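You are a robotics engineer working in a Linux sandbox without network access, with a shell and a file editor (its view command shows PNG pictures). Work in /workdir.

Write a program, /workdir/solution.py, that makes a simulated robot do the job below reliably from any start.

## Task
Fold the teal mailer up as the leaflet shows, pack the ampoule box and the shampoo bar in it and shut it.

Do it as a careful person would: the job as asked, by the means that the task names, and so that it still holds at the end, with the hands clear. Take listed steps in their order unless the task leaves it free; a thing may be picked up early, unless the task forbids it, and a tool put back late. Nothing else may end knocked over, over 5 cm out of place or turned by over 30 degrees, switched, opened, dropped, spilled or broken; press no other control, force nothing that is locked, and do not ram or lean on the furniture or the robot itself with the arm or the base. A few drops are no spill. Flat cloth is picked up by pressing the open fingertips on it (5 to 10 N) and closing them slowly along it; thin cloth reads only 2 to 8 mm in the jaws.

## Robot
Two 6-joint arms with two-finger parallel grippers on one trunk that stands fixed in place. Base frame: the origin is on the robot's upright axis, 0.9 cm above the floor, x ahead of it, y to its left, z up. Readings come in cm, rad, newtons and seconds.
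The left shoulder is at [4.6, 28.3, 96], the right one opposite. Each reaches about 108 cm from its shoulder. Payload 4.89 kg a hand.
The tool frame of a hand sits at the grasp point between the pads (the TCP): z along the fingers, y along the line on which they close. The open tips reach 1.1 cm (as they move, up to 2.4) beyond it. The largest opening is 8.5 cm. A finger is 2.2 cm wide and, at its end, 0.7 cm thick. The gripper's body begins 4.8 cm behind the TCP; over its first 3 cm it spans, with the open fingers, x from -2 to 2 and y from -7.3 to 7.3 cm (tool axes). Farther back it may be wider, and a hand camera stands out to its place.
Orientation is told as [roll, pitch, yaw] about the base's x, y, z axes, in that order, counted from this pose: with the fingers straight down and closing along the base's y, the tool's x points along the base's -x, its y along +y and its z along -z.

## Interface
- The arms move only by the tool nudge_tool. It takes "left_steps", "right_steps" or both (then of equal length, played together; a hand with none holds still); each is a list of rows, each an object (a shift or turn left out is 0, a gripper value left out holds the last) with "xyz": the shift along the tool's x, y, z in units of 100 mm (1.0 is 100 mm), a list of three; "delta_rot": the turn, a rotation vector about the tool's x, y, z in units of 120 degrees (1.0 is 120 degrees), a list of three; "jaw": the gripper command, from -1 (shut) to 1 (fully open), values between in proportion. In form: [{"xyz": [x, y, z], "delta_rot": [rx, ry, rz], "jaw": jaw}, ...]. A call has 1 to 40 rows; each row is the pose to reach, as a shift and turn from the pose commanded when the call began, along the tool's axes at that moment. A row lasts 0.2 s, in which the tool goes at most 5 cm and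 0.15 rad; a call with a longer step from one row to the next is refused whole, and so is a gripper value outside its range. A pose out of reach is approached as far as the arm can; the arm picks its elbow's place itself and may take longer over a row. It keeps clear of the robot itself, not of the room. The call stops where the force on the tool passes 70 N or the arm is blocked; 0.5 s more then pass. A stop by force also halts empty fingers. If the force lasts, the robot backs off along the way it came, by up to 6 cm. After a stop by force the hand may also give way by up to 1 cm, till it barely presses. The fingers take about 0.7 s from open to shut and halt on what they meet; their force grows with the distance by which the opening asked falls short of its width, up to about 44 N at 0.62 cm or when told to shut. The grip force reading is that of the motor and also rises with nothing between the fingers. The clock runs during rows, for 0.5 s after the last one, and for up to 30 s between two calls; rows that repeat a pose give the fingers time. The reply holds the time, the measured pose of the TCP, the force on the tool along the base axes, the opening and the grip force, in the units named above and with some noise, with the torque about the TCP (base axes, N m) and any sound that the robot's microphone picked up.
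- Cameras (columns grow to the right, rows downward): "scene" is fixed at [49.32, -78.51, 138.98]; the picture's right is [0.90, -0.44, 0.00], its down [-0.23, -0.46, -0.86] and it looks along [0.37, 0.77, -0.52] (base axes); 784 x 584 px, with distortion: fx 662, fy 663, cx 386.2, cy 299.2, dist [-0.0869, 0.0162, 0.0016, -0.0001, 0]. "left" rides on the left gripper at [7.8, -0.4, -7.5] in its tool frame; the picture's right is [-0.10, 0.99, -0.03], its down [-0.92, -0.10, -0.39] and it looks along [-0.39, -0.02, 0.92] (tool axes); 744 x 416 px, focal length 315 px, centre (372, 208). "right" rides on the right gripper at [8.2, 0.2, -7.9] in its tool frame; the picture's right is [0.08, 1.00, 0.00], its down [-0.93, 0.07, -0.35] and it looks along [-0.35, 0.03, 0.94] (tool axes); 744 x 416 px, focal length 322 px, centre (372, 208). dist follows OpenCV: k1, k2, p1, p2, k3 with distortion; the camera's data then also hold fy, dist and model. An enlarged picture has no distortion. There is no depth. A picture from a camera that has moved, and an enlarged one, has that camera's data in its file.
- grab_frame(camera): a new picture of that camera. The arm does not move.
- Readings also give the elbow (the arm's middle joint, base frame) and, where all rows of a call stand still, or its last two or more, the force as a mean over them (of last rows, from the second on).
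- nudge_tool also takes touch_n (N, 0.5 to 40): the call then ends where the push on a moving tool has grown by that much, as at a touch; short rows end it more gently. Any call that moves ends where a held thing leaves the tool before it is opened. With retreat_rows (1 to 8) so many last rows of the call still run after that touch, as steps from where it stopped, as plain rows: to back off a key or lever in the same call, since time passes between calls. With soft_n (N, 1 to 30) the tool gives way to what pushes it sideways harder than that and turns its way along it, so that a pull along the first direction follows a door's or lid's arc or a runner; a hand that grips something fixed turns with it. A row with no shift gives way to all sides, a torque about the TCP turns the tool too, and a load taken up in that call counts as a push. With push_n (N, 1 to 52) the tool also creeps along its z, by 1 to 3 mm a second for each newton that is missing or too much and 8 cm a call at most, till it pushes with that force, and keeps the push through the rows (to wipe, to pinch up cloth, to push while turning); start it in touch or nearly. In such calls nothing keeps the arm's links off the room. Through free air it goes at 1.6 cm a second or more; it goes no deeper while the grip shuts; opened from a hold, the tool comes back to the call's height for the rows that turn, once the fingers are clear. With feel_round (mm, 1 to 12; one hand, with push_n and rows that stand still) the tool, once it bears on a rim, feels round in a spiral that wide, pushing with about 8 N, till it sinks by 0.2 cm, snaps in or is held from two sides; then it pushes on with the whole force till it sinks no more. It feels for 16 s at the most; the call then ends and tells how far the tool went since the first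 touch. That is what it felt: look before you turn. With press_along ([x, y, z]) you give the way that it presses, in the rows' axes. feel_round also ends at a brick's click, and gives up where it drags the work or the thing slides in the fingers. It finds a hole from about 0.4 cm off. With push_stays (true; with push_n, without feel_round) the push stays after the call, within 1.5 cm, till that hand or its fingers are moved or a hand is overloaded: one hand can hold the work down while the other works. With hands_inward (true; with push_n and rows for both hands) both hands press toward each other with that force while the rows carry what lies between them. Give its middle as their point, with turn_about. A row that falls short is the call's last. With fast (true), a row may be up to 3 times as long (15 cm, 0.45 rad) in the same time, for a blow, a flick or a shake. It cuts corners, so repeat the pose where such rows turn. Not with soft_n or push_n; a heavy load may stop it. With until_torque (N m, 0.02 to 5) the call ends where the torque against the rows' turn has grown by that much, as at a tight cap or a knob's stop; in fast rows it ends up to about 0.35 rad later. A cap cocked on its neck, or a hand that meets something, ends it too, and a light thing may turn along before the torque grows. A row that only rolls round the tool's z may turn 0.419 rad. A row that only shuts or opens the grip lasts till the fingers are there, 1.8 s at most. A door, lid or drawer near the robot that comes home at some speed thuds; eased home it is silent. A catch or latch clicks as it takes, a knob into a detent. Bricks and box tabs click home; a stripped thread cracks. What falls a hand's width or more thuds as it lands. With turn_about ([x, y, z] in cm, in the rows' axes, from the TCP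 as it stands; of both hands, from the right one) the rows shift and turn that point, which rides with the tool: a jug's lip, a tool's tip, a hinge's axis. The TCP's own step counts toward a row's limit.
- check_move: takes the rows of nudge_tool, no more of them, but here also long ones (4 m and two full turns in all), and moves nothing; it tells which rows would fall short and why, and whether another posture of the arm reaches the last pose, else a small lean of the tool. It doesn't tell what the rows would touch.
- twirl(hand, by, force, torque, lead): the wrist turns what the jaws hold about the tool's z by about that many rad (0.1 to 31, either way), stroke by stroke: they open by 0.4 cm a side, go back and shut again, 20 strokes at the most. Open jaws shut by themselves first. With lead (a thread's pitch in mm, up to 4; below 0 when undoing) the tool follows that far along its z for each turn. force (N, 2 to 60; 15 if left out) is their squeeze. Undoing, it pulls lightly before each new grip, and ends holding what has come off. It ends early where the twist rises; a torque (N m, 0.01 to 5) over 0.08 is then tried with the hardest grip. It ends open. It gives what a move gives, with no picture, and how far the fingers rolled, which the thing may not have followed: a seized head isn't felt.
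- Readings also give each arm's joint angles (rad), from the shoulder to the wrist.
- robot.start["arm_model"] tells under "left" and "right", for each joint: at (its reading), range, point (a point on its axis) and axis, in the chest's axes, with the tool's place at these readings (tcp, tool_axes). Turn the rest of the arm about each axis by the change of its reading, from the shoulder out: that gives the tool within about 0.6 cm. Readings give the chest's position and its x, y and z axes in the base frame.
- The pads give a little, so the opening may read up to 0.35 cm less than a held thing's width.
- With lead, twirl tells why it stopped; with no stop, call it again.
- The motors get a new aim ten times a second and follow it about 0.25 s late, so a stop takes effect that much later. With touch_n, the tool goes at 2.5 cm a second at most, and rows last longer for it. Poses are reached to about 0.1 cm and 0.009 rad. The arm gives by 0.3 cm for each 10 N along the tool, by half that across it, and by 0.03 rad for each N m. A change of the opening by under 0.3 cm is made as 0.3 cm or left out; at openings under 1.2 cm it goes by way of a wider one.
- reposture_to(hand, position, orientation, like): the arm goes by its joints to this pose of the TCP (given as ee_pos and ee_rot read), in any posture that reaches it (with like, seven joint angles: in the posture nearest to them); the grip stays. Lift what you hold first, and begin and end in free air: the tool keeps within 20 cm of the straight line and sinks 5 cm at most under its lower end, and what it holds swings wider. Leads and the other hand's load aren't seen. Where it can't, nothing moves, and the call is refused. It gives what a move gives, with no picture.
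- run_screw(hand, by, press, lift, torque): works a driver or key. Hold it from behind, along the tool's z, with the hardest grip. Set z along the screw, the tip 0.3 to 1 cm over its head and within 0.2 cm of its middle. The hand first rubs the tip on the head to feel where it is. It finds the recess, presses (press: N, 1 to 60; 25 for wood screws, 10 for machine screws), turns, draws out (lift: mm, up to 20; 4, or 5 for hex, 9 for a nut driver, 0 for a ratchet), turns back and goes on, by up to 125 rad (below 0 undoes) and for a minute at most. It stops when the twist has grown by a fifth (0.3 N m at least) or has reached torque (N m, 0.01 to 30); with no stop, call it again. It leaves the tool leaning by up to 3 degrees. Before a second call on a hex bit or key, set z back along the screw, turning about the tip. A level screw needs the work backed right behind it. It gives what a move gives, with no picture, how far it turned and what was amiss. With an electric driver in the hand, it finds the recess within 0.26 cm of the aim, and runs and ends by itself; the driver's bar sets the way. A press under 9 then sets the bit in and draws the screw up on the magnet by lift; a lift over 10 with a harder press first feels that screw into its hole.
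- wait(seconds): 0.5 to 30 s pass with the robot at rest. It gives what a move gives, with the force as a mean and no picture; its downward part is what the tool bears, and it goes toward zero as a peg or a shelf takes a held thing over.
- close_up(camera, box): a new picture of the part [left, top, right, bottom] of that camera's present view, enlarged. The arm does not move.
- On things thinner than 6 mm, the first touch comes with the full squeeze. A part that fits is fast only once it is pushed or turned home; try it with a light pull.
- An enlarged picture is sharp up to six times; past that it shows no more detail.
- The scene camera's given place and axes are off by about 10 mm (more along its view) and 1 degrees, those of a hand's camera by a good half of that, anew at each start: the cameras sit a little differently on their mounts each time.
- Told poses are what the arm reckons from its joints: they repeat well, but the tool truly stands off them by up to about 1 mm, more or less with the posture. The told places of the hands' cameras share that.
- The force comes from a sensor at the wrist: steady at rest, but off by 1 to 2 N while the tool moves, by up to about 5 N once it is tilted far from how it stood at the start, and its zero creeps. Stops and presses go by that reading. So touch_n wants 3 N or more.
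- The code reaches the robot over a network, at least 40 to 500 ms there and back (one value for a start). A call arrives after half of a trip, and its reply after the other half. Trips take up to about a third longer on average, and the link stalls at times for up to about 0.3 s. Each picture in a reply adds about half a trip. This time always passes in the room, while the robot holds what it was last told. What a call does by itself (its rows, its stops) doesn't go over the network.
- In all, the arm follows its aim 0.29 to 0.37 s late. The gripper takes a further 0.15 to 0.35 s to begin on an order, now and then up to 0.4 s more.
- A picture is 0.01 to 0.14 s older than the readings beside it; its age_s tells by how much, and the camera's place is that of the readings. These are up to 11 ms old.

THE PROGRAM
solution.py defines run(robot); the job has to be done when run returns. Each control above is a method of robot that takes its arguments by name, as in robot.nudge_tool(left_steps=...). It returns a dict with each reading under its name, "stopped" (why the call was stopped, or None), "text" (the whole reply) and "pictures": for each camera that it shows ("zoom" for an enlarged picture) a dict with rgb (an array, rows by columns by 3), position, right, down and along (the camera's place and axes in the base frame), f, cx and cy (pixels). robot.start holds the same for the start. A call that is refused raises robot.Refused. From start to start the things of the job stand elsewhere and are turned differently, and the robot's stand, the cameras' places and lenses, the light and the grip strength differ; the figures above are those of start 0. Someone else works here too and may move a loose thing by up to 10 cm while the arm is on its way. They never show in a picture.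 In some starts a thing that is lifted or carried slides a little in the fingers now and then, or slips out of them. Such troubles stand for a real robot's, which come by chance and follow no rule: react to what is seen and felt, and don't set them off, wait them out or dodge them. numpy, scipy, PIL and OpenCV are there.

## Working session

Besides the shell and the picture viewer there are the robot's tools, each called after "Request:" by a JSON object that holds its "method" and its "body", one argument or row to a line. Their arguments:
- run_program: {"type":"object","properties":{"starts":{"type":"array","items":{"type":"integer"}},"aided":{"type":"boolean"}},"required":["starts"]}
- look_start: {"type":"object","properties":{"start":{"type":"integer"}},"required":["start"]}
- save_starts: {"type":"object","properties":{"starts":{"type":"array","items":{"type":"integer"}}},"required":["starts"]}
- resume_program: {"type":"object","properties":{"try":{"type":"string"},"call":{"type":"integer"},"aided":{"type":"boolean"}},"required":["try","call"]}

Start 0 reads:
time: 0.0
left_ee_pos: [60.07, 22.88, 107.97]
left_ee_rot: [0.0, 0.0, 0.0]
left_force: [0.0, 0.0, 0.0]
left_moment: [0.0, 0.0, 0.0]
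left_opening: 8.51
left_grasp_force: 0.2
left_joint angles: [0.105, 0.166, 0.0, 1.553, 1.717, 1.571, 0.105]
left_elbow: [12.91, 40.6, 137.89]
right_ee_pos: [53.6, -16.38, 110.5]
right_ee_rot: [0.0, 0.002, -0.002]
right_force: [0.0, 0.0, 0.0]
right_moment: [0.0, 0.0, 0.0]
right_opening: 8.51
right_grasp_force: 0.0
right_joint angles: [0.244, 0.079, 0.0, 1.585, 1.663, 1.571, 0.244]
right_elbow: [9.1, -40.5, 138.39]
chest position: [0.01, 0.01, 96.01]
chest axes: [[1.0, -0.0004, 0.0], [0.0004, 1.0, 0.0], [0.0, 0.0, 1.0]]
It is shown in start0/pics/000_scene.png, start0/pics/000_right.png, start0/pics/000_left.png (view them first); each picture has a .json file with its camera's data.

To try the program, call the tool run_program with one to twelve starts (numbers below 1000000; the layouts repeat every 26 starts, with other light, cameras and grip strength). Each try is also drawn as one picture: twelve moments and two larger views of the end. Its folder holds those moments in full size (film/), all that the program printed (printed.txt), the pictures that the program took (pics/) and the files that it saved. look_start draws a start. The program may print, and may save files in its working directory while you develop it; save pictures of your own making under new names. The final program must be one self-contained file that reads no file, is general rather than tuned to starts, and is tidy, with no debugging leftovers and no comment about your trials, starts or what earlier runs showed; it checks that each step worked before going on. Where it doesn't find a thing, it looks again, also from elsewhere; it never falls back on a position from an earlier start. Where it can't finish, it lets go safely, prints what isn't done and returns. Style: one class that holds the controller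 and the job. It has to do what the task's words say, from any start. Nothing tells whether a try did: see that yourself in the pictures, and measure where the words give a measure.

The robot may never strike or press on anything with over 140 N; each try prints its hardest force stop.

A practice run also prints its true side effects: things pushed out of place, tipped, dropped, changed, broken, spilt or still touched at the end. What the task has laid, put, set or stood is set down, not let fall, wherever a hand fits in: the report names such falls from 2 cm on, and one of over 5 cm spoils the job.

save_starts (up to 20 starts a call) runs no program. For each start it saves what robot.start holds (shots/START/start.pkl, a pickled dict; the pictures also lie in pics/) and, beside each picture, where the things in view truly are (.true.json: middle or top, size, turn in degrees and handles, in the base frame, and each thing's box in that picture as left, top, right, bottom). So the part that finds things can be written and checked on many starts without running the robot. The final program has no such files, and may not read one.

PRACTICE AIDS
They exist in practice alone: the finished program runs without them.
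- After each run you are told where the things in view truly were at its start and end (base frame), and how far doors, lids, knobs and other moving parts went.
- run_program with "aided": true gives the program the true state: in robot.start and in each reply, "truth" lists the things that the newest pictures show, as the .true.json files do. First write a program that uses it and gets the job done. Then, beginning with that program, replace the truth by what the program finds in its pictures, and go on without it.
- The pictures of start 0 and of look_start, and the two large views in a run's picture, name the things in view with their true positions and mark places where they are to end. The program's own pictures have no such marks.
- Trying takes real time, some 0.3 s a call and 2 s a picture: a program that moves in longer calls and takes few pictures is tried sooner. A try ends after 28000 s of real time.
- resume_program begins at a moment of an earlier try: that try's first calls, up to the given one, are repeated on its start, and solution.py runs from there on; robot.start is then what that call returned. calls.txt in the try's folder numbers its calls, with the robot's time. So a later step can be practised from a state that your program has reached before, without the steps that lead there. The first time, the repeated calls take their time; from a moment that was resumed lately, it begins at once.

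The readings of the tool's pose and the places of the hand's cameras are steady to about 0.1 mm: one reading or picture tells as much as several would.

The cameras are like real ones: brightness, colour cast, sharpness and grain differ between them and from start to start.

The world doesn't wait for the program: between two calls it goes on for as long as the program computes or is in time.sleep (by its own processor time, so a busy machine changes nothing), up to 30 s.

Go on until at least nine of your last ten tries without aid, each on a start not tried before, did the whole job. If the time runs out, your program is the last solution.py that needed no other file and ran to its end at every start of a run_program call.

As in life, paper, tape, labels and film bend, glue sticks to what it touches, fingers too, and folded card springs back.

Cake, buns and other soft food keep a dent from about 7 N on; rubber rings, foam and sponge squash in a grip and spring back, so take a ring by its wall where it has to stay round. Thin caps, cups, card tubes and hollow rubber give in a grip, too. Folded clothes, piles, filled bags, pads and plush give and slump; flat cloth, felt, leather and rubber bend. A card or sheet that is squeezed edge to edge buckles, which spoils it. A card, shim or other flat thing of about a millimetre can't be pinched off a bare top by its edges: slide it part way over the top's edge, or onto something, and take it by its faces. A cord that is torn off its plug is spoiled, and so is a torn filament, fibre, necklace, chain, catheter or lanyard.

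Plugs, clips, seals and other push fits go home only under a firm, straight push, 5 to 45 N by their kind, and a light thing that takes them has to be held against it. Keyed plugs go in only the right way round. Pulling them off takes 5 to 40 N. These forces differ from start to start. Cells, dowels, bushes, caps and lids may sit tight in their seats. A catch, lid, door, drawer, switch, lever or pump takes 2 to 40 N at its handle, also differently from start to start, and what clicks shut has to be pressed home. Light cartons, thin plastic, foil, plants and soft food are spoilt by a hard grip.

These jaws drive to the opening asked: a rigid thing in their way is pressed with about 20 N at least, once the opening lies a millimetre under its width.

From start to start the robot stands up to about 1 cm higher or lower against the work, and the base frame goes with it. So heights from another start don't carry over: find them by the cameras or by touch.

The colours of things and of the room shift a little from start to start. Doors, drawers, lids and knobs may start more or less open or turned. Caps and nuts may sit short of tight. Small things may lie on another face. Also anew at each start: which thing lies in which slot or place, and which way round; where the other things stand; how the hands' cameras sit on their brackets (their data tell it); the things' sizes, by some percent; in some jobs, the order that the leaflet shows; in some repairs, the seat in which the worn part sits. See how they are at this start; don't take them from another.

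```bash
cd /workdir; ls -laR . | head -60; cat start0/pics/*.json; nproc; free -g; python3 -V
```

```text
.:
total 16
drwxr-xr-x  4 agent agent 4096 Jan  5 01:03 .
drwxr-xr-x 22 root  root  4096 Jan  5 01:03 ..
drwxr-xr-x  2 agent agent 4096 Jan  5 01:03 pics
drwxr-xr-x  3 agent agent 4096 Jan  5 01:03 start0

./pics:
total 8
drwxr-xr-x 2 agent agent 4096 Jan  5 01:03 .
drwxr-xr-x 4 agent agent 4096 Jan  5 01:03 ..

./start0:
total 12
drwxr-xr-x 3 agent agent 4096 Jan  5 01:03 .
drwxr-xr-x 4 agent agent 4096 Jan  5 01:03 ..
drwxr-xr-x 2 agent agent 4096 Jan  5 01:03 pics

./start0/pics:
total 1492
drwxr-xr-x 2 agent agent   4096 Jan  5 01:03 .
drwxr-xr-x 3 agent agent   4096 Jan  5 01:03 ..
-rw-r--r-- 1 agent agent    197 Jan  1  1970 000_left.json
-rw-r--r-- 1 agent agent 446011 Jan  1  1970 000_left.png
-rw-r--r-- 1 agent agent    198 Jan  1  1970 000_right.json
-rw-r--r-- 1 agent agent 457554 Jan  1  1970 000_right.png
-rw-r--r-- 1 agent agent    276 Jan  1  1970 000_scene.json
-rw-r--r-- 1 agent agent 599991 Jan  1  1970 000_scene.png
{"position": [52.19, 22.43, 115.48], "right": [0.1025, 0.9944, 0.0268], "down": [0.9158, -0.1048, 0.3877], "along": [0.3883, -0.0153, -0.9214], "f": 315.4, "cx": 372.0, "cy": 208.0, "age_s": 0.038}{"position": [45.52, -16.17, 118.61], "right": [-0.0763, 0.9971, -0.0005], "down": [0.9342, 0.0716, 0.3495], "along": [0.3486, 0.0262, -0.9369], "f": 322.5, "cx": 372.0, "cy": 208.0, "age_s": 0.043}{"position": [49.32, -78.51, 138.98], "right": [0.8999, -0.4362, 0.0], "down": [-0.2252, -0.4647, -0.8563], "along": [0.3735, 0.7706, -0.5164], "f": 662.0, "cx": 386.2, "cy": 299.2, "fy": 663.0, "dist": [-0.0869, 0.0162, 0.0016, -0.0001, 0], "model": "radial", "age_s": 0.082}2
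               total        used        free      shared  buff/cache   available
Mem:               3           0           3           0           0           3
Swap:              0           0           0
Python 3.13.15
```

View /workdir/start0/pics/000_scene.png

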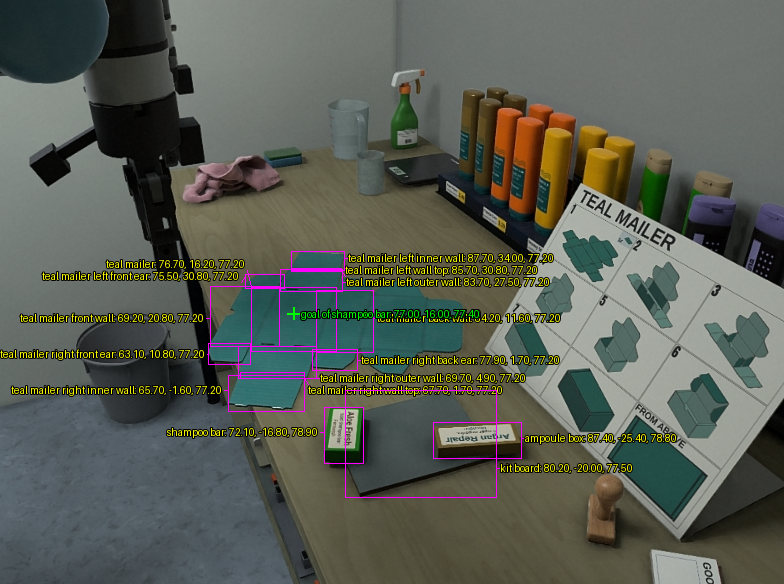

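View /workdir/start0/pics/000_right.png

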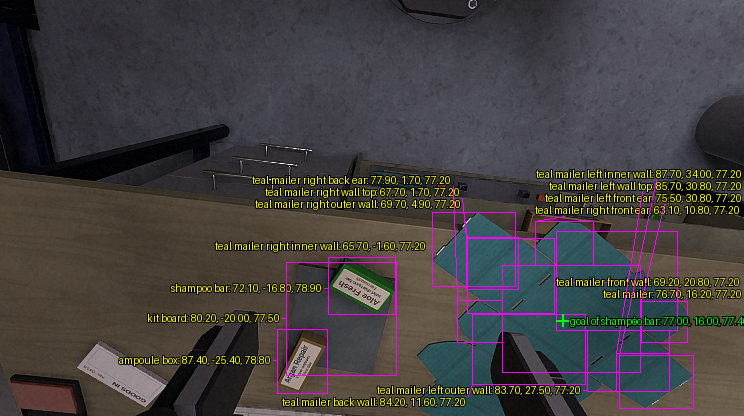

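View /workdir/start0/pics/000_left.png

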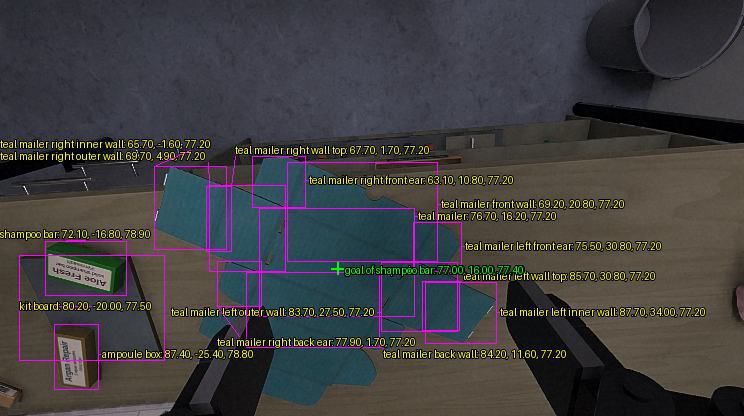

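Request:
{"method": "save_starts", "body": {
  "starts": [0,1,2,3,4,5,6,7,8,9,10,11,12]
}}

```text
shots/0: start.pkl, pics/000_scene.true.json, pics/000_right.true.json, pics/000_left.true.json
shots/1: start.pkl, pics/000_scene.true.json, pics/000_right.true.json, pics/000_left.true.json
shots/2: start.pkl, pics/000_scene.true.json, pics/000_right.true.json, pics/000_left.true.json
shots/3: start.pkl, pics/000_scene.true.json, pics/000_right.true.json, pics/000_left.true.json
shots/4: start.pkl, pics/000_scene.true.json, pics/000_right.true.json, pics/000_left.true.json
shots/5: start.pkl, pics/000_scene.true.json, pics/000_right.true.json, pics/000_left.true.json
shots/6: start.pkl, pics/000_scene.true.json, pics/000_right.true.json, pics/000_left.true.json
shots/7: start.pkl, pics/000_scene.true.json, pics/000_right.true.json, pics/000_left.true.json
shots/8: start.pkl, pics/000_scene.true.json, pics/000_right.true.json, pics/000_left.true.json
shots/9: start.pkl, pics/000_scene.true.json, pics/000_right.true.json, pics/000_left.true.json
shots/10: start.pkl, pics/000_scene.true.json, pics/000_right.true.json, pics/000_left.true.json
shots/11: start.pkl, pics/000_scene.true.json, pics/000_right.true.json, pics/000_left.true.json
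shots/12: start.pkl, pics/000_scene.true.json, pics/000_right.true.json, pics/000_left.true.json
```

```bash
cd /workdir; ls -R shots/0; cat shots/0/pics/*scene*.true.json; pip list 2>/dev/null
```

```text
shots/0:
pics
start.pkl

shots/0/pics:
000_left.json
000_left.png
000_left.true.json
000_right.json
000_right.png
000_right.true.json
000_scene.json
000_scene.png
000_scene.true.json
{"time_s": 0.0, "things": [{"name": "teal mailer", "centre": [76.7, 16.2, 77.2], "size": [19.4, 10.6, 0.3], "yaw": -122.0, "tilt": 0, "foot_top_z": [77.1, 77.4], "box": [251, 287, 336, 351]}, {"name": "ampoule box", "centre": [87.4, -25.4, 78.8], "size": [10.9, 4.1, 1.9], "yaw": 159.0, "tilt": 0, "foot_top_z": [77.9, 79.8], "box": [433, 422, 521, 458]}, {"name": "teal mailer inside", "top": [77.0, 16.0, 77.4], "size": [15.0, 7.9], "yaw": -122.0}, {"name": "shampoo bar", "centre": [72.1, -16.8, 78.9], "size": [8.4, 4.6, 2.1], "yaw": -117.0, "tilt": 0, "foot_top_z": [77.9, 80.0], "box": [324, 407, 363, 463]}, {"name": "teal mailer front wall", "centre": [69.2, 20.8, 77.2], "moves": "turns", "axis": [0.52, 0.85, 0.0], "pivot": [72.2, 19.0, 77.2], "now": 0.0, "shut_open": [90.0, 0.0], "box": [210, 286, 279, 346]}, {"name": "teal mailer right front ear", "centre": [63.1, 10.8, 77.2], "handles": [[62.5, 9.1, 77.2]], "moves": "turns", "axis": [-0.85, 0.52, 0.0], "pivot": [64.2, 12.9, 77.2], "now": -0.0, "shut_open": [90.0, 0.0], "box": [208, 343, 250, 364]}, {"name": "teal mailer left front ear", "centre": [75.5, 30.8, 77.2], "handles": [[76.7, 32.1, 77.2]], "moves": "turns", "axis": [0.85, -0.52, 0.0], "pivot": [74.0, 28.9, 77.2], "now": -0.0, "shut_open": [90.0, 0.0], "box": [245, 274, 284, 288]}, {"name": "teal mailer right outer wall", "centre": [69.7, 4.9, 77.2], "moves": "turns", "axis":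 [-0.85, 0.52, 0.0], "pivot": [71.6, 7.9, 77.2], "now": -0.0, "shut_open": [90.0, 0.0], "box": [238, 346, 316, 378]}, {"name": "teal mailer right wall top", "centre": [67.7, 1.7, 77.2], "moves": "turns", "axis": [-0.85, 0.52, 0.0], "pivot": [67.9, 2.0, 77.2], "now": -0.0, "shut_open": [90.0, 0.0], "box": [240, 372, 304, 378]}, {"name": "teal mailer right inner wall", "centre": [65.7, -1.6, 77.2], "handles": [[64.3, -3.9, 77.2]], "moves": "turns", "axis": [-0.85, 0.52, 0.0], "pivot": [67.5, 1.4, 77.2], "now": 0.0, "shut_open": [90.0, 0.0], "box": [228, 375, 304, 411]}, {"name": "teal mailer left outer wall", "centre": [83.7, 27.5, 77.2], "moves": "turns", "axis": [0.85, -0.52, 0.0], "pivot": [81.8, 24.5, 77.2], "now": -0.0, "shut_open": [90.0, 0.0], "box": [280, 269, 342, 291]}, {"name": "teal mailer back wall", "centre": [84.2, 11.6, 77.2], "moves": "turns", "axis": [-0.52, -0.85, 0.0], "pivot": [81.2, 13.5, 77.2], "now": -0.0, "shut_open": [90.0, 0.0], "box": [316, 290, 373, 352]}, {"name": "teal mailer left wall top", "centre": [85.7, 30.8, 77.2], "moves": "turns", "axis": [0.85, -0.52, 0.0], "pivot": [85.5, 30.5, 77.2], "now": 0.0, "shut_open": [90.0, 0.0], "box": [291, 268, 341, 271]}, {"name": "teal mailer right back ear", "centre": [77.9, 1.7, 77.2], "handles": [[76.6, 0.4, 77.2]], "moves": "turns", "axis": [-0.85, 0.52, 0.0], "pivot": [79.3, 3.6, 77.2], "now": 0.0, "shut_open": [90.0, 0.0], "box": [312, 349, 357, 370]}, {"name": "kit board", "centre": [80.2, -20.0, 77.5], "size": [14.5, 18.7, 0.8], "yaw": -96.0, "tilt": 0, "foot_top_z": [77.1, 77.9], "box": [345, 390, 496, 497]}, {"name": "teal mailer left inner wall", "centre": [87.7, 34.0, 77.2], "handles": [[89.1, 36.3, 77.2]], "moves": "turns", "axis": [0.85, -0.52, 0.0], "pivot": [85.8, 31.1, 77.2], "now": 0.0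, "shut_open": [90.0, 0.0], "box": [291, 251, 344, 270]}]}
```

Request:
{"method": "save_starts", "body": {
  "starts": [13,14,15,16,17,18,19,20,21,22,23,24,25]
}}

```text
shots/13: start.pkl, pics/000_scene.true.json, pics/000_right.true.json, pics/000_left.true.json
shots/14: start.pkl, pics/000_scene.true.json, pics/000_right.true.json, pics/000_left.true.json
shots/15: start.pkl, pics/000_scene.true.json, pics/000_right.true.json, pics/000_left.true.json
shots/16: start.pkl, pics/000_scene.true.json, pics/000_right.true.json, pics/000_left.true.json
shots/17: start.pkl, pics/000_scene.true.json, pics/000_right.true.json, pics/000_left.true.json
shots/18: start.pkl, pics/000_scene.true.json, pics/000_right.true.json, pics/000_left.true.json
shots/19: start.pkl, pics/000_scene.true.json, pics/000_right.true.json, pics/000_left.true.json
shots/20: start.pkl, pics/000_scene.true.json, pics/000_right.true.json, pics/000_left.true.json
shots/21: start.pkl, pics/000_scene.true.json, pics/000_right.true.json, pics/000_left.true.json
shots/22: start.pkl, pics/000_scene.true.json, pics/000_right.true.json, pics/000_left.true.json
shots/23: start.pkl, pics/000_scene.true.json, pics/000_right.true.json, pics/000_left.true.json
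shots/24: start.pkl, pics/000_scene.true.json, pics/000_right.true.json, pics/000_left.true.json
shots/25: start.pkl, pics/000_scene.true.json, pics/000_right.true.json, pics/000_left.true.json
```

```bash
cd /workdir; python3 -c "
import json,pickle,glob
seen={}
for s in range(13):
  for c in ['scene','left','right']:
    for t in json.load(open(f'shots/{s}/pics/000_{c}.true.json'))['things']:
        seen.setdefault(s,{})[t['name']]=t
for s in seen:
    print(s, sorted(seen[s]))
for s in [0,1]:
  for n,t in seen[s].items(): print(t)
p=pickle.load(open('shots/0/start.pkl','rb'))
for k,v in p.items():
    if k!='pictures': print(k,':',v)
print({k:list(v) for k,v in p['pictures'].items()})
"; python3 -c "
import numpy,scipy,cv2,PIL;print(numpy.__version__,scipy.__version__,cv2.__version__)
import pkgutil; print([m.name for m in pkgutil.iter_modules() if 'site-packages' in str(m.module_finder)])"; which gcc g++ cc clang
```

```text
0 ['ampoule box', 'kit board', 'shampoo bar', 'teal mailer', 'teal mailer back wall', 'teal mailer front wall', 'teal mailer inside', 'teal mailer left front ear', 'teal mailer left inner wall', 'teal mailer left outer wall', 'teal mailer left wall top', 'teal mailer right back ear', 'teal mailer right front ear', 'teal mailer right inner wall', 'teal mailer right outer wall', 'teal mailer right wall top']
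1 ['ampoule box', 'block of goods-in forms', 'kit board', 'leaflet', 'rubber stamp', 'shampoo bar', 'teal mailer', 'teal mailer front wall', 'teal mailer inside', 'teal mailer left front ear', 'teal mailer left inner wall', 'teal mailer left outer wall', 'teal mailer left wall top', 'teal mailer right front ear', 'teal mailer right inner wall']
2 ['ampoule box', 'shampoo bar', 'teal mailer', 'teal mailer back wall', 'teal mailer front wall', 'teal mailer inside', 'teal mailer left back ear', 'teal mailer left front ear', 'teal mailer left inner wall', 'teal mailer left lid wing', 'teal mailer left outer wall', 'teal mailer left wall top', 'teal mailer right front ear', 'teal mailer right outer wall']
3 ['ampoule box', 'kit board', 'rubber stamp', 'shampoo bar', 'teal mailer', 'teal mailer front wall', 'teal mailer inside', 'teal mailer left back ear', 'teal mailer left front ear', 'teal mailer left inner wall', 'teal mailer left outer wall', 'teal mailer left wall top', 'teal mailer right front ear', 'teal mailer right inner wall', 'teal mailer right outer wall', 'teal mailer right wall top']
4 ['ampoule box', 'shampoo bar', 'teal mailer', 'teal mailer back wall', 'teal mailer front wall', 'teal mailer inside', 'teal mailer left back ear', 'teal mailer left front ear', 'teal mailer left inner wall', 'teal mailer left lid wing', 'teal mailer left outer wall', 'teal mailer left wall top', 'teal mailer lid', 'teal mailer right back ear', 'teal mailer right front ear', 'teal mailer right outer wall']
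5 ['ampoule box', 'shampoo bar', 'teal mailer', 'teal mailer back wall', 'teal mailer front wall', 'teal mailer inside', 'teal mailer left back ear', 'teal mailer left front ear', 'teal mailer left inner wall', 'teal mailer left outer wall', 'teal mailer left wall top', 'teal mailer right front ear']
6 ['ampoule box', 'shampoo bar', 'teal mailer', 'teal mailer back wall', 'teal mailer front wall', 'teal mailer inside', 'teal mailer left back ear', 'teal mailer left front ear', 'teal mailer left inner wall', 'teal mailer left lid wing', 'teal mailer left outer wall', 'teal mailer left wall top', 'teal mailer lid', 'teal mailer right back ear', 'teal mailer right front ear', 'teal mailer right outer wall']
7 ['ampoule box', 'shampoo bar', 'teal mailer', 'teal mailer back wall', 'teal mailer front wall', 'teal mailer inside', 'teal mailer left back ear', 'teal mailer left front ear', 'teal mailer left inner wall', 'teal mailer left lid wing', 'teal mailer left outer wall', 'teal mailer left wall top', 'teal mailer right front ear']
8 ['ampoule box', 'kit board', 'shampoo bar', 'teal mailer', 'teal mailer back wall', 'teal mailer front wall', 'teal mailer inside', 'teal mailer left back ear', 'teal mailer left front ear', 'teal mailer left inner wall', 'teal mailer left outer wall', 'teal mailer left wall top', 'teal mailer right front ear', 'teal mailer right inner wall', 'teal mailer right outer wall', 'teal mailer right wall top']
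9 ['ampoule box', 'shampoo bar', 'teal mailer', 'teal mailer back wall', 'teal mailer front wall', 'teal mailer inside', 'teal mailer left back ear', 'teal mailer left front ear', 'teal mailer left inner wall', 'teal mailer left lid wing', 'teal mailer left outer wall', 'teal mailer left wall top', 'teal mailer right back ear', 'teal mailer right front ear', 'teal mailer right outer wall', 'teal mailer right wall top']
10 ['ampoule box', 'shampoo bar', 'teal mailer', 'teal mailer back wall', 'teal mailer front wall', 'teal mailer inside', 'teal mailer left back ear', 'teal mailer left front ear', 'teal mailer left inner wall', 'teal mailer left outer wall', 'teal mailer left wall top', 'teal mailer right back ear', 'teal mailer right front ear', 'teal mailer right inner wall', 'teal mailer right outer wall', 'teal mailer right wall top']
11 ['ampoule box', 'shampoo bar', 'teal mailer', 'teal mailer back wall', 'teal mailer front wall', 'teal mailer inside', 'teal mailer left back ear', 'teal mailer left front ear', 'teal mailer left inner wall', 'teal mailer left lid wing', 'teal mailer left outer wall', 'teal mailer left wall top', 'teal mailer right back ear', 'teal mailer right front ear', 'teal mailer right outer wall', 'teal mailer right wall top']
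12 ['ampoule box', 'shampoo bar', 'teal mailer', 'teal mailer back wall', 'teal mailer front wall', 'teal mailer inside', 'teal mailer left back ear', 'teal mailer left front ear', 'teal mailer left inner wall', 'teal mailer left lid wing', 'teal mailer left outer wall', 'teal mailer left wall top', 'teal mailer lid', 'teal mailer right back ear', 'teal mailer right lid wing', 'teal mailer tuck flap']
{'name': 'teal mailer', 'centre': [76.7, 16.2, 77.2], 'size': [19.4, 10.6, 0.3], 'yaw': -122.0, 'tilt': 0, 'foot_top_z': [77.1, 77.4], 'box': [502, 265, 640, 372]}
{'name': 'ampoule box', 'centre': [87.4, -25.4, 78.8], 'size': [10.9, 4.1, 1.9], 'yaw': 159.0, 'tilt': 0, 'foot_top_z': [77.9, 79.8], 'box': [277, 329, 327, 393]}
{'name': 'teal mailer inside', 'top': [77.0, 16.0, 77.4], 'size': [15.0, 7.9], 'yaw': -122.0}
{'name': 'shampoo bar', 'centre': [72.1, -16.8, 78.9], 'size': [8.4, 4.6, 2.1], 'yaw': -117.0, 'tilt': 0, 'foot_top_z': [77.9, 80.0], 'box': [328, 257, 395, 314]}
{'name': 'teal mailer front wall', 'centre': [69.2, 20.8, 77.2], 'moves': 'turns', 'axis': [0.52, 0.85, 0.0], 'pivot': [72.2, 19.0, 77.2], 'now': 0.0, 'shut_open': [90.0, 0.0], 'box': [556, 231, 677, 330]}
{'name': 'teal mailer right front ear', 'centre': [63.1, 10.8, 77.2], 'handles': [[62.5, 9.1, 77.2]], 'moves': 'turns', 'axis': [-0.85, 0.52, 0.0], 'pivot': [64.2, 12.9, 77.2], 'now': -0.0, 'shut_open': [90.0, 0.0], 'box': [535, 221, 593, 265]}
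{'name': 'teal mailer left front ear', 'centre': [75.5, 30.8, 77.2], 'handles': [[76.7, 32.1, 77.2]], 'moves': 'turns', 'axis': [0.85, -0.52, 0.0], 'pivot': [74.0, 28.9, 77.2], 'now': -0.0, 'shut_open': [90.0, 0.0], 'box': [641, 301, 687, 342]}
{'name': 'teal mailer right outer wall', 'centre': [69.7, 4.9, 77.2], 'moves': 'turns', 'axis': [-0.85, 0.52, 0.0], 'pivot': [71.6, 7.9, 77.2], 'now': -0.0, 'shut_open': [90.0, 0.0], 'box': [467, 238, 554, 313]}
{'name': 'teal mailer right wall top', 'centre': [67.7, 1.7, 77.2], 'moves': 'turns', 'axis': [-0.85, 0.52, 0.0], 'pivot': [67.9, 2.0, 77.2], 'now': -0.0, 'shut_open': [90.0, 0.0], 'box': [466, 237, 518, 289]}
{'name': 'teal mailer right inner wall', 'centre': [65.7, -1.6, 77.2], 'handles': [[64.3, -3.9, 77.2]], 'moves': 'turns', 'axis': [-0.85, 0.52, 0.0], 'pivot': [67.5, 1.4, 77.2], 'now': 0.0, 'shut_open': [90.0, 0.0], 'box': [432, 212, 515, 286]}
{'name': 'teal mailer left outer wall', 'centre': [83.7, 27.5, 77.2], 'moves': 'turns', 'axis': [0.85, -0.52, 0.0], 'pivot': [81.8, 24.5, 77.2], 'now': -0.0, 'shut_open': [90.0, 0.0], 'box': [587, 330, 669, 391]}
{'name': 'teal mailer back wall', 'centre': [84.2, 11.6, 77.2], 'moves': 'turns', 'axis': [-0.52, -0.85, 0.0], 'pivot': [81.2, 13.5, 77.2], 'now': -0.0, 'shut_open': [90.0, 0.0], 'box': [472, 314, 585, 384]}
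{'name': 'teal mailer left wall top', 'centre': [85.7, 30.8, 77.2], 'moves': 'turns', 'axis': [0.85, -0.52, 0.0], 'pivot': [85.5, 30.5, 77.2], 'now': 0.0, 'shut_open': [90.0, 0.0], 'box': [616, 353, 669, 391]}
{'name': 'teal mailer right back ear', 'centre': [77.9, 1.7, 77.2], 'handles': [[76.6, 0.4, 77.2]], 'moves': 'turns', 'axis': [-0.85, 0.52, 0.0], 'pivot': [79.3, 3.6, 77.2], 'now': 0.0, 'shut_open': [90.0, 0.0], 'box': [457, 300, 502, 342]}
{'name': 'kit board', 'centre': [80.2, -20.0, 77.5], 'size': [14.5, 18.7, 0.8], 'yaw': -96.0, 'tilt': 0, 'foot_top_z': [77.1, 77.9], 'box': [286, 262, 396, 375]}
{'name': 'teal mailer left inner wall', 'centre': [87.7, 34.0, 77.2], 'handles': [[89.1, 36.3, 77.2]], 'moves': 'turns', 'axis': [0.85, -0.52, 0.0], 'pivot': [85.8, 31.1, 77.2], 'now': 0.0, 'shut_open': [90.0, 0.0], 'box': [619, 355, 693, 408]}
{'name': 'teal mailer', 'centre': [73.7, -1.3, 78.1], 'size': [18.3, 11.8, 0.3], 'yaw': -110.0, 'tilt': 0, 'foot_top_z': [78.0, 78.3], 'box': [666, 198, 744, 303]}
{'name': 'ampoule box', 'centre': [78.0, -30.2, 79.8], 'size': [10.4, 4.0, 2.1], 'yaw': -57.0, 'tilt': 0, 'foot_top_z': [78.7, 80.8], 'box': [487, 243, 579, 301]}
{'name': 'teal mailer inside', 'top': [74.1, -1.5, 78.3], 'size': [13.8, 9.1], 'yaw': -110.0}
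{'name': 'shampoo bar', 'centre': [65.8, -35.9, 79.8], 'size': [8.2, 4.5, 2.1], 'yaw': 93.0, 'tilt': 0, 'foot_top_z': [78.7, 80.8], 'box': [473, 163, 559, 207]}
{'name': 'kit board', 'centre': [72.6, -34.5, 78.4], 'size': [14.9, 19.7, 0.7], 'yaw': -86.0, 'tilt': 0, 'foot_top_z': [78.0, 78.7], 'box': [442, 156, 589, 292]}
{'name': 'teal mailer left front ear', 'centre': [69.1, 12.5, 78.1], 'handles': [[70.0, 14.2, 78.1]], 'moves': 'turns', 'axis': [0.94, -0.34, 0.0], 'pivot': [68.0, 10.2, 78.1], 'now': -0.0, 'shut_open': [90.0, 0.0]}
{'name': 'rubber stamp', 'centre': [86.4, -47.9, 81.9], 'size': [6.2, 3.2, 7.8], 'yaw': -50.0, 'tilt': 0, 'foot_top_z': [78.0, 85.8], 'handles': [[86.4, -47.9, 84.1]], 'box': [373, 286, 417, 343]}
{'name': 'teal mailer front wall', 'centre': [65.0, 1.9, 78.1], 'moves': 'turns', 'axis': [0.34, 0.94, 0.0], 'pivot': [68.2, 0.7, 78.1], 'now': 0.0, 'shut_open': [90.0, 0.0]}
{'name': 'block of goods-in forms', 'centre': [80.3, -68.6, 78.4], 'size': [13.6, 7.7, 0.9], 'yaw': -134.0, 'tilt': 0, 'foot_top_z': [78.0, 78.9], 'box': [204, 207, 310, 298]}
{'name': 'teal mailer left outer wall', 'centre': [78.0, 10.5, 78.1], 'moves': 'turns', 'axis': [0.94, -0.34, 0.0], 'pivot': [76.8, 7.3, 78.1], 'now': -0.0, 'shut_open': [90.0, 0.0]}
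{'name': 'teal mailer right front ear', 'centre': [61.2, -8.9, 78.1], 'handles': [[60.9, -10.8, 78.1]], 'moves': 'turns', 'axis': [-0.94, 0.34, 0.0], 'pivot': [61.9, -6.4, 78.1], 'now': -0.0, 'shut_open': [90.0, 0.0], 'box': [718, 146, 744, 189]}
{'name': 'teal mailer left wall top', 'centre': [79.3, 13.9, 78.1], 'moves': 'turns', 'axis': [0.94, -0.34, 0.0], 'pivot': [79.1, 13.6, 78.1], 'now': 0.0, 'shut_open': [90.0, 0.0]}
{'name': 'teal mailer left inner wall', 'centre': [80.5, 17.3, 78.1], 'handles': [[81.4, 19.7, 78.1]], 'moves': 'turns', 'axis': [0.94, -0.34, 0.0], 'pivot': [79.4, 14.2, 78.1], 'now': 0.0, 'shut_open': [90.0, 0.0]}
{'name': 'teal mailer right inner wall', 'centre': [66.9, -20.0, 78.1], 'handles': [[66.0, -22.3, 78.1]], 'moves': 'turns', 'axis': [-0.94, 0.34, 0.0], 'pivot': [68.0, -16.8, 78.1], 'now': 0.0, 'shut_open': [90.0, 0.0], 'box': [584, 150, 697, 245]}
{'name': 'leaflet', 'centre': [101.6, -41.7, 91.3], 'size': [42.0, 19.3, 26.5], 'yaw': -89.0, 'tilt': 0, 'foot_top_z': [78.0, 104.5], 'box': [280, 319, 519, 416]}
stopped : None
text : time: 0.0
left_ee_pos: [60.07, 22.88, 107.97]
left_ee_rot: [0.0, 0.0, 0.0]
left_force: [0.0, 0.0, 0.0]
left_moment: [0.0, 0.0, 0.0]
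left_opening: 8.51
left_grasp_force: 0.2
left_joint angles: [0.105, 0.166, 0.0, 1.553, 1.717, 1.571, 0.105]
left_elbow: [12.91, 40.6, 137.89]
right_ee_pos: [53.6, -16.38, 110.5]
right_ee_rot: [0.0, 0.002, -0.002]
right_force: [0.0, 0.0, 0.0]
right_moment: [0.0, 0.0, 0.0]
right_opening: 8.51
right_grasp_force: 0.0
right_joint angles: [0.244, 0.079, 0.0, 1.585, 1.663, 1.571, 0.244]
right_elbow: [9.1, -40.5, 138.39]
chest position: [0.01, 0.01, 96.01]
chest axes: [[1.0, -0.0004, 0.0], [0.0004, 1.0, 0.0], [0.0, 0.0, 1.0]]
time : 0.0
left_ee_pos : [60.07, 22.88, 107.97]
left_ee_rot : [0.0, 0.0, 0.0]
left_force : [0.0, 0.0, 0.0]
left_moment : [0.0, 0.0, 0.0]
left_opening : 8.51
left_grasp_force : 0.2
left_joint angles : [0.105, 0.166, 0.0, 1.553, 1.717, 1.571, 0.105]
left_elbow : [12.91, 40.6, 137.89]
right_ee_pos : [53.6, -16.38, 110.5]
right_ee_rot : [0.0, 0.002, -0.002]
right_force : [0.0, 0.0, 0.0]
right_moment : [0.0, 0.0, 0.0]
right_opening : 8.51
right_grasp_force : 0.0
right_joint angles : [0.244, 0.079, 0.0, 1.585, 1.663, 1.571, 0.244]
right_elbow : [9.1, -40.5, 138.39]
chest position : [0.01, 0.01, 96.01]
chest axes : [[1.0, -0.0004, 0.0], [0.0004, 1.0, 0.0], [0.0, 0.0, 1.0]]
arm_model : {'left': {'at': [0.10385, 0.16493, 0.0, 1.55334, 1.71775, 1.57097, 0.10385], 'range': [[-2.96706, 2.96706], [-1.65806, 1.95477], [0.0, 0.0], [0.03491, 2.86234], [-1.15192, 4.76475], [-2.96706, 2.96706], [-3.05433, 3.05433]], 'point': [[6.0, 42.0, 0.0], [4.57, 28.27, 0.0], [4.57, 28.27, 0.0], [12.87, 40.58, 41.92], [51.43, 36.56, 36.16], [50.12, 23.93, 36.16], [60.06, 22.89, 26.16]], 'axis': [[0.0, 0.0, -1.0], [0.1037, 0.9946, 0.0], [0.0, 0.0, 0.0], [0.1037, 0.9946, 0.0], [-0.1037, -0.9946, 0.0], [0.9946, -0.1037, -0.0004], [0.0004, -0.0002, 1.0]], 'slides': [False, False, False, False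, False, False, False], 'tcp': [60.05, 22.89, 11.96], 'tool_axes': [[-1.0, 0.0001, 0.0004], [0.0001, 1.0, 0.0002], [-0.0004, 0.0002, -1.0]]}, 'right': {'at': [0.24365, 0.07941, 0.0, 1.58458, 1.66278, 1.57097, 0.24452], 'range': [[-2.96706, 2.96706], [-1.65806, 1.95477], [0.0, 0.0], [0.03491, 2.86234], [-1.15192, 4.76475], [-2.96706, 2.96706], [-3.05433, 3.05433]], 'point': [[6.0, -42.0, 0.0], [2.67, -28.61, 0.0], [2.67, -28.61, 0.0], [9.1, -40.51, 42.37], [46.98, -31.09, 38.72], [43.92, -18.77, 38.72], [53.61, -16.36, 28.7]], 'axis': [[0.0, 0.0, 1.0], [-0.2412, 0.9705, 0.0], [0.0, 0.0, 0.0], [-0.2412, 0.9705, 0.0], [0.2412, -0.9705, 0.0], [-0.9705, -0.2412, 0.0012], [-0.0011, -0.0004, -1.0]], 'slides': [False, False, False, False, False, False, False], 'tcp': [53.59, -16.37, 14.5], 'tool_axes': [[-1.0, 0.0009, 0.0011], [0.0009, 1.0, -0.0004], [-0.0011, -0.0004, -1.0]]}}
{'scene': ['position', 'right', 'down', 'along', 'f', 'cx', 'cy', 'fy', 'dist', 'model', 'age_s', 'rgb'], 'right': ['position', 'right', 'down', 'along', 'f', 'cx', 'cy', 'age_s', 'rgb'], 'left': ['position', 'right', 'down', 'along', 'f', 'cx', 'cy', 'age_s', 'rgb']}
2.3.5 1.16.1 4.12.0
['OpenGL', 'PIL', 'absl', 'etils', 'fsspec', 'glfw', 'importlib_resources', 'mujoco', 'numpy', 'scipy', 'typing_extensions', 'zipp']which: no gcc in (/usr/local/sbin:/usr/local/bin:/usr/sbin:/usr/bin:/sbin:/bin)
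which: no g++ in (/usr/local/sbin:/usr/local/bin:/usr/sbin:/usr/bin:/sbin:/bin)
which: no cc in (/usr/local/sbin:/usr/local/bin:/usr/sbin:/usr/bin:/sbin:/bin)
which: no clang in (/usr/local/sbin:/usr/local/bin:/usr/sbin:/usr/bin:/sbin:/bin)
```

```bash
cd /workdir; mkdir -p view; python3 -c "
import json,pickle,glob
from PIL import Image
for k in range(3):
  W=Image.new('RGB',(784*3,584*3))
  for i in range(9):
    s=k*9+i
    if s>25: break
    W.paste(Image.open(f'shots/{s}/pics/000_scene.png'),(784*(i%3),584*(i//3)))
  W.resize((1764,1314)).save(f'view/m{k}.png')
seen={}
for s in range(26):
  for c in ['scene','left','right']:
    for t in json.load(open(f'shots/{s}/pics/000_{c}.true.json'))['things']:
        seen.setdefault(s,{})[t['name']]=t
  d=seen[s]
  p=pickle.load(open(f'shots/{s}/start.pkl','rb'))
  print(s, *[(n[:4],d[n]['centre'],d[n]['size'],d[n]['yaw']) for n in ['teal mailer','ampoule box','shampoo bar'] if n in d], 'cam',p['pictures']['scene']['position'])
"

```

```text
0 ('teal', [76.7, 16.2, 77.2], [19.4, 10.6, 0.3], -122.0) ('ampo', [87.4, -25.4, 78.8], [10.9, 4.1, 1.9], 159.0) ('sham', [72.1, -16.8, 78.9], [8.4, 4.6, 2.1], -117.0) cam [ 49.32 -78.51 138.98]
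1 ('teal', [73.7, -1.3, 78.1], [18.3, 11.8, 0.3], -110.0) ('ampo', [78.0, -30.2, 79.8], [10.4, 4.0, 2.1], -57.0) ('sham', [65.8, -35.9, 79.8], [8.2, 4.5, 2.1], 93.0) cam [ 30.9  -93.09 114.13]
2 ('teal', [72.0, 35.1, 78.5], [20.2, 10.7, 0.3], -51.0) ('ampo', [96.9, 0.9, 80.0], [10.6, 4.0, 1.9], -171.0) ('sham', [85.7, -8.1, 80.3], [7.9, 4.3, 2.4], 66.0) cam [ 50.96 -83.38 156.29]
3 ('teal', [76.9, 15.2, 78.2], [17.7, 11.9, 0.3], -66.0) ('ampo', [83.9, -15.9, 79.7], [10.3, 3.9, 1.9], -163.0) ('sham', [71.3, -16.4, 79.8], [8.0, 4.3, 2.2], -123.0) cam [ 53.93  59.13 164.48]
4 ('teal', [74.2, 13.7, 78.0], [18.2, 10.8, 0.3], -92.0) ('ampo', [93.2, -12.1, 79.6], [11.3, 4.3, 2.0], -48.0) ('sham', [78.0, -14.4, 79.6], [8.7, 4.7, 2.1], -22.0) cam [ 63.4  -71.01 157.84]
5 ('teal', [70.6, 38.6, 78.7], [19.2, 11.6, 0.3], -76.0) ('ampo', [92.0, 0.7, 80.3], [11.3, 4.3, 2.1], 176.0) ('sham', [70.8, 2.2, 80.4], [9.1, 4.9, 2.3], -153.0) cam [ 34.48 -44.86 186.57]
6 ('teal', [71.8, 8.6, 77.7], [17.3, 11.3, 0.3], -65.0) ('ampo', [86.5, -23.4, 79.4], [10.2, 3.9, 2.1], -19.0) ('sham', [71.8, -24.4, 79.4], [8.9, 4.8, 2.1], -31.0) cam [  29.33 -102.8   166.55]
7 ('teal', [79.1, 30.5, 77.6], [19.3, 11.1, 0.3], -61.0) ('ampo', [96.6, 6.4, 79.2], [11.0, 4.2, 1.8], -110.0) ('sham', [84.7, 2.0, 79.3], [8.7, 4.7, 2.0], 42.0) cam [ 69.12 -33.74 167.4 ]
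8 ('teal', [73.4, 12.2, 79.1], [18.1, 10.7, 0.3], -111.0) ('ampo', [84.0, -22.5, 80.8], [11.3, 4.3, 2.1], 27.0) ('sham', [65.5, -22.1, 80.8], [8.3, 4.5, 2.0], -167.0) cam [ 58.04 -76.5  144.51]
9 ('teal', [78.2, 18.3, 77.6], [17.1, 10.9, 0.3], -91.0) ('ampo', [87.9, -25.1, 79.2], [10.5, 4.0, 2.1], -103.0) ('sham', [80.7, -14.3, 79.2], [9.1, 4.9, 2.1], 146.0) cam [ 57.84 -45.25 169.65]
10 ('teal', [77.3, 39.6, 77.5], [20.4, 10.7, 0.3], -74.0) ('ampo', [96.1, 12.4, 79.1], [11.4, 4.3, 2.0], -130.0) ('sham', [86.0, 0.4, 79.2], [8.0, 4.3, 2.2], 9.0) cam [ 55.74 -28.48 168.85]
11 ('teal', [73.1, 8.4, 78.9], [19.5, 10.4, 0.3], -75.0) ('ampo', [88.5, -35.1, 80.2], [10.2, 3.9, 1.9], -61.0) ('sham', [77.8, -37.5, 80.7], [8.0, 4.3, 2.3], -38.0) cam [ 57.83 -85.82 142.58]
12 ('teal', [65.0, 41.5, 77.8], [19.4, 11.0, 0.3], -38.0) ('ampo', [89.8, -1.4, 79.4], [11.8, 4.5, 1.9], 17.0) ('sham', [76.3, 0.9, 79.5], [8.3, 4.5, 2.3], -85.0) cam [ 57.94 -53.02 142.59]
13 ('teal', [71.2, 17.1, 77.8], [17.4, 11.7, 0.3], -79.0) ('ampo', [90.2, -18.3, 79.5], [10.6, 4.0, 2.1], 27.0) ('sham', [73.0, -10.2, 79.5], [8.8, 4.8, 2.3], 159.0) cam [ -9.51  98.47 202.22]
14 ('teal', [70.7, 11.9, 77.5], [17.6, 10.6, 0.3], -75.0) ('ampo', [85.0, -14.3, 79.1], [11.7, 4.5, 2.0], -134.0) ('sham', [66.3, -16.6, 79.2], [8.6, 4.7, 2.2], -2.0) cam [ 55.18 -77.39 149.58]
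15 ('teal', [71.3, 20.6, 77.8], [20.1, 11.9, 0.3], -104.0) ('ampo', [87.5, -22.0, 79.4], [11.4, 4.4, 2.1], -57.0) ('sham', [73.7, -12.4, 79.4], [8.9, 4.8, 2.0], 168.0) cam [ 75.19 -66.45 154.84]
16 ('teal', [75.7, 0.5, 77.7], [19.6, 11.8, 0.3], -65.0) ('ampo', [83.0, -44.8, 79.3], [11.6, 4.4, 2.1], 160.0) ('sham', [70.0, -34.4, 79.3], [8.2, 4.4, 2.0], -175.0) cam [ 24.99 -69.6  200.14]
17 ('teal', [78.9, 20.8, 77.4], [20.3, 10.7, 0.3], -98.0) ('ampo', [92.7, -13.3, 79.0], [10.7, 4.1, 1.9], 32.0) ('sham', [78.3, -16.0, 79.2], [8.0, 4.4, 2.3], 76.0) cam [ 60.36 -64.   150.65]
18 ('teal', [76.7, 28.2, 78.5], [19.4, 11.3, 0.3], -84.0) ('ampo', [97.7, -13.6, 79.8], [11.8, 4.5, 1.9], -21.0) ('sham', [86.4, 1.1, 80.1], [8.9, 4.8, 2.2], 69.0) cam [ 45.56  63.86 162.7 ]
19 ('teal', [73.8, 11.2, 77.5], [18.8, 10.9, 0.3], -108.0) ('ampo', [84.8, -26.1, 79.1], [11.5, 4.4, 2.1], 26.0) ('sham', [65.5, -34.0, 79.0], [7.9, 4.3, 2.2], 92.0) cam [ 22.44  73.95 182.81]
20 ('teal', [71.4, 25.6, 78.4], [19.8, 10.4, 0.3], -61.0) ('ampo', [90.1, -2.7, 80.1], [10.9, 4.1, 2.1], 75.0) ('sham', [74.3, -8.4, 80.1], [8.2, 4.4, 2.1], 56.0) cam [ 47.94  81.88 147.18]
21 ('teal', [76.1, 18.6, 77.2], [18.9, 11.0, 0.3], -105.0) ('ampo', [86.3, -22.1, 78.9], [10.5, 4.0, 2.2], 158.0) ('sham', [75.9, -15.5, 78.9], [8.1, 4.4, 2.1], 173.0) cam [ 40.42 -94.25 147.36]
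22 ('teal', [72.7, 38.3, 77.9], [18.7, 11.9, 0.3], -76.0) ('ampo', [90.5, 3.7, 79.5], [10.7, 4.1, 1.9], 13.0) ('sham', [72.5, 7.4, 79.6], [9.0, 4.9, 2.1], 32.0) cam [ 83.93 -44.44 152.16]
23 ('teal', [71.1, 29.8, 79.0], [19.1, 11.7, 0.3], -89.0) ('ampo', [85.9, 4.7, 80.5], [11.9, 4.5, 1.9], -147.0) ('sham', [73.8, -8.4, 80.6], [8.9, 4.8, 2.1], 109.0) cam [ 44.35 -56.07 150.47]
24 ('teal', [74.4, 23.7, 78.4], [18.6, 11.3, 0.3], -85.0) ('ampo', [84.7, -16.7, 80.0], [11.0, 4.2, 2.0], 127.0) ('sham', [69.4, -7.2, 80.0], [9.2, 5.0, 2.4], 71.0) cam [ 43.82 -38.78 167.25]
25 ('teal', [77.8, 43.6, 78.9], [19.8, 11.7, 0.3], -66.0) ('ampo', [93.5, 13.4, 80.6], [10.9, 4.2, 2.1], -73.0) ('sham', [81.5, 4.3, 80.7], [8.2, 4.4, 2.3], 148.0) cam [ 67.48 -73.92 169.8 ]
```

View /workdir/view/m0.png

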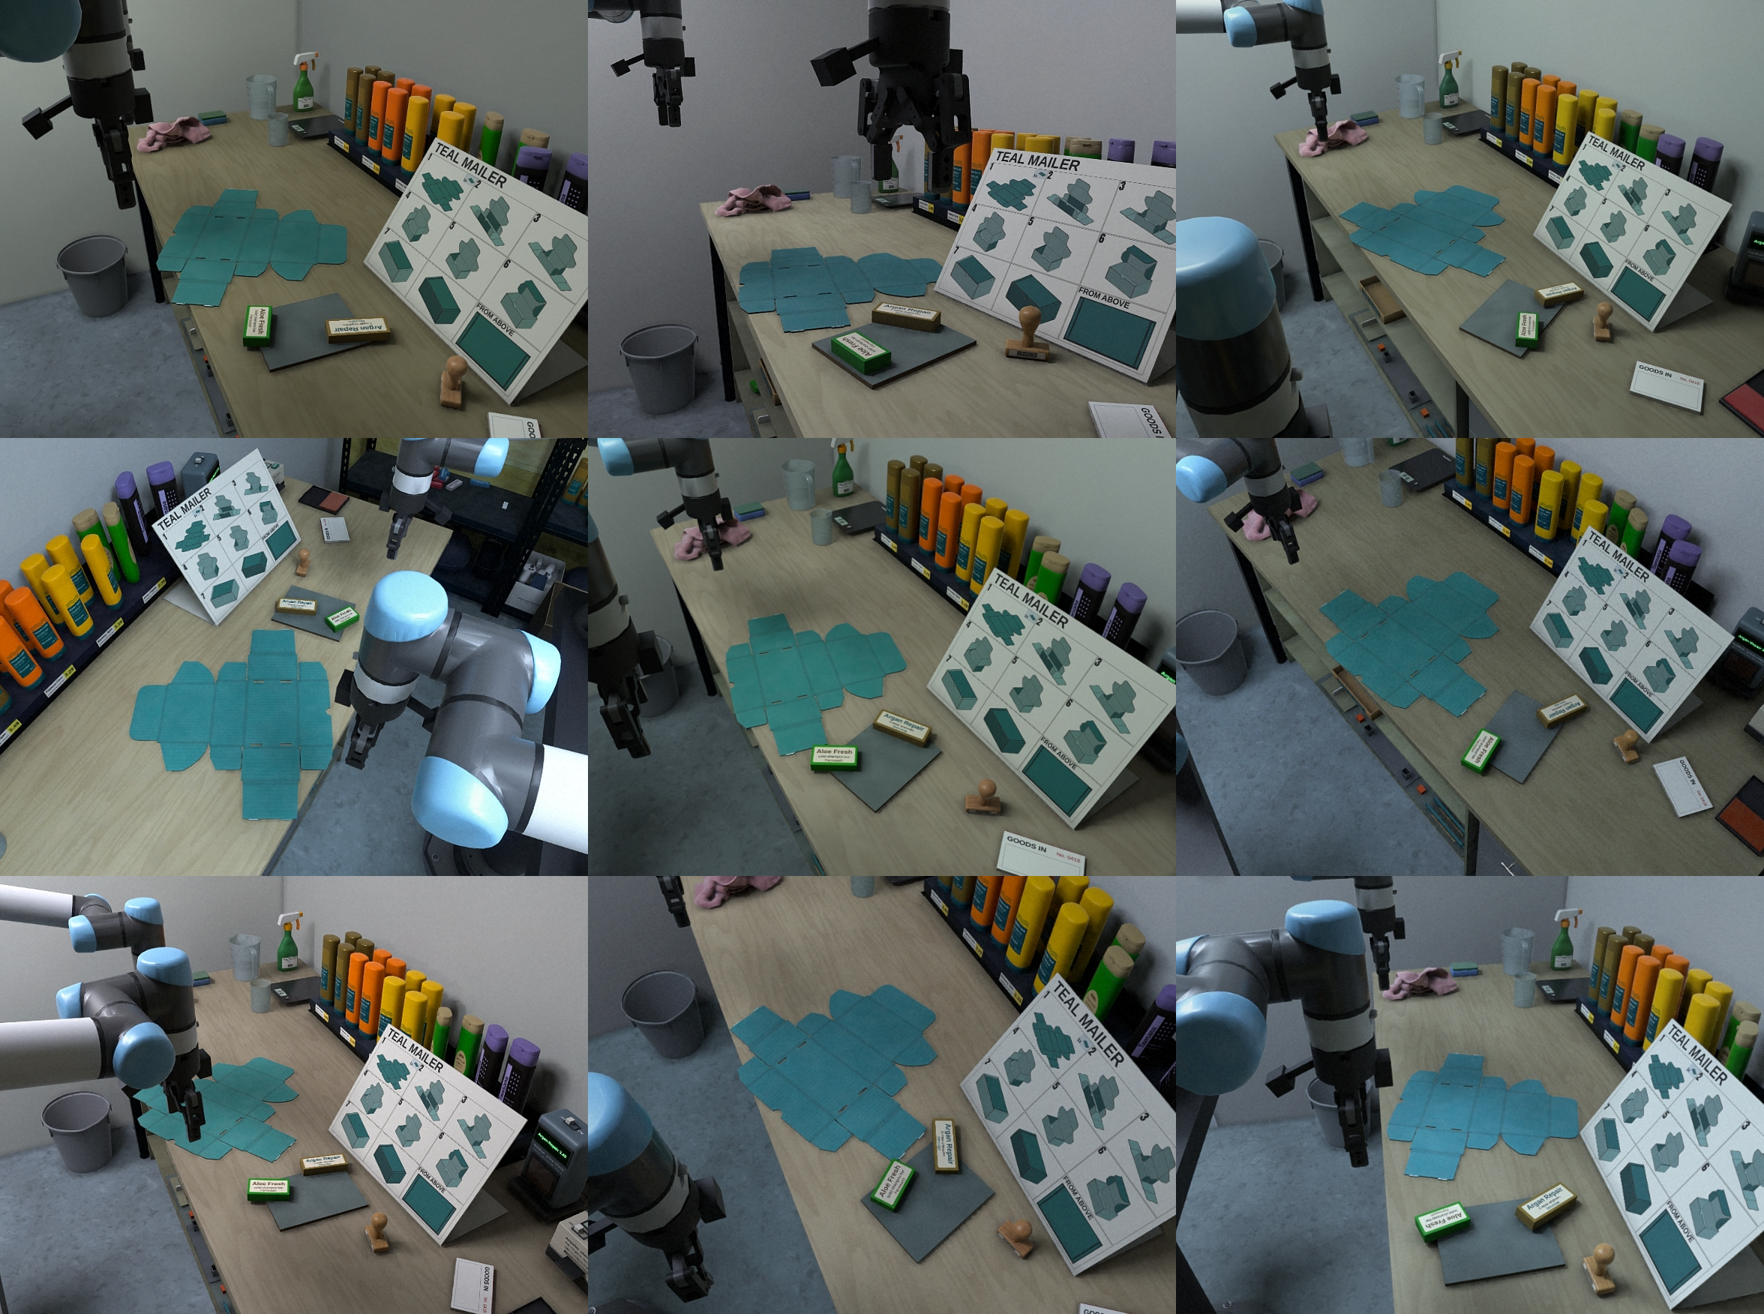

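```bash
cd /workdir; cat > solution.py <<'E'
import numpy as np, pickle
from PIL import Image
def run(robot):
    print([m for m in dir(robot) if not m.startswith('_')])
    for t in robot.start.get('truth',[]): print(t)
    for i,b in enumerate([[480,170,784,520],[530,180,660,290],[610,200,740,320],[670,230,784,350],[490,240,620,350],[560,270,690,390],[620,310,750,430],[460,290,590,400],[500,320,640,450],[180,220,440,440]]):
        r=robot.close_up(camera='scene',box=b)
        print(r['text'], list(r['pictures']), r['pictures']['zoom']['rgb'].shape)
    print(r.get('truth'))
E
```

```text
(no output)
```

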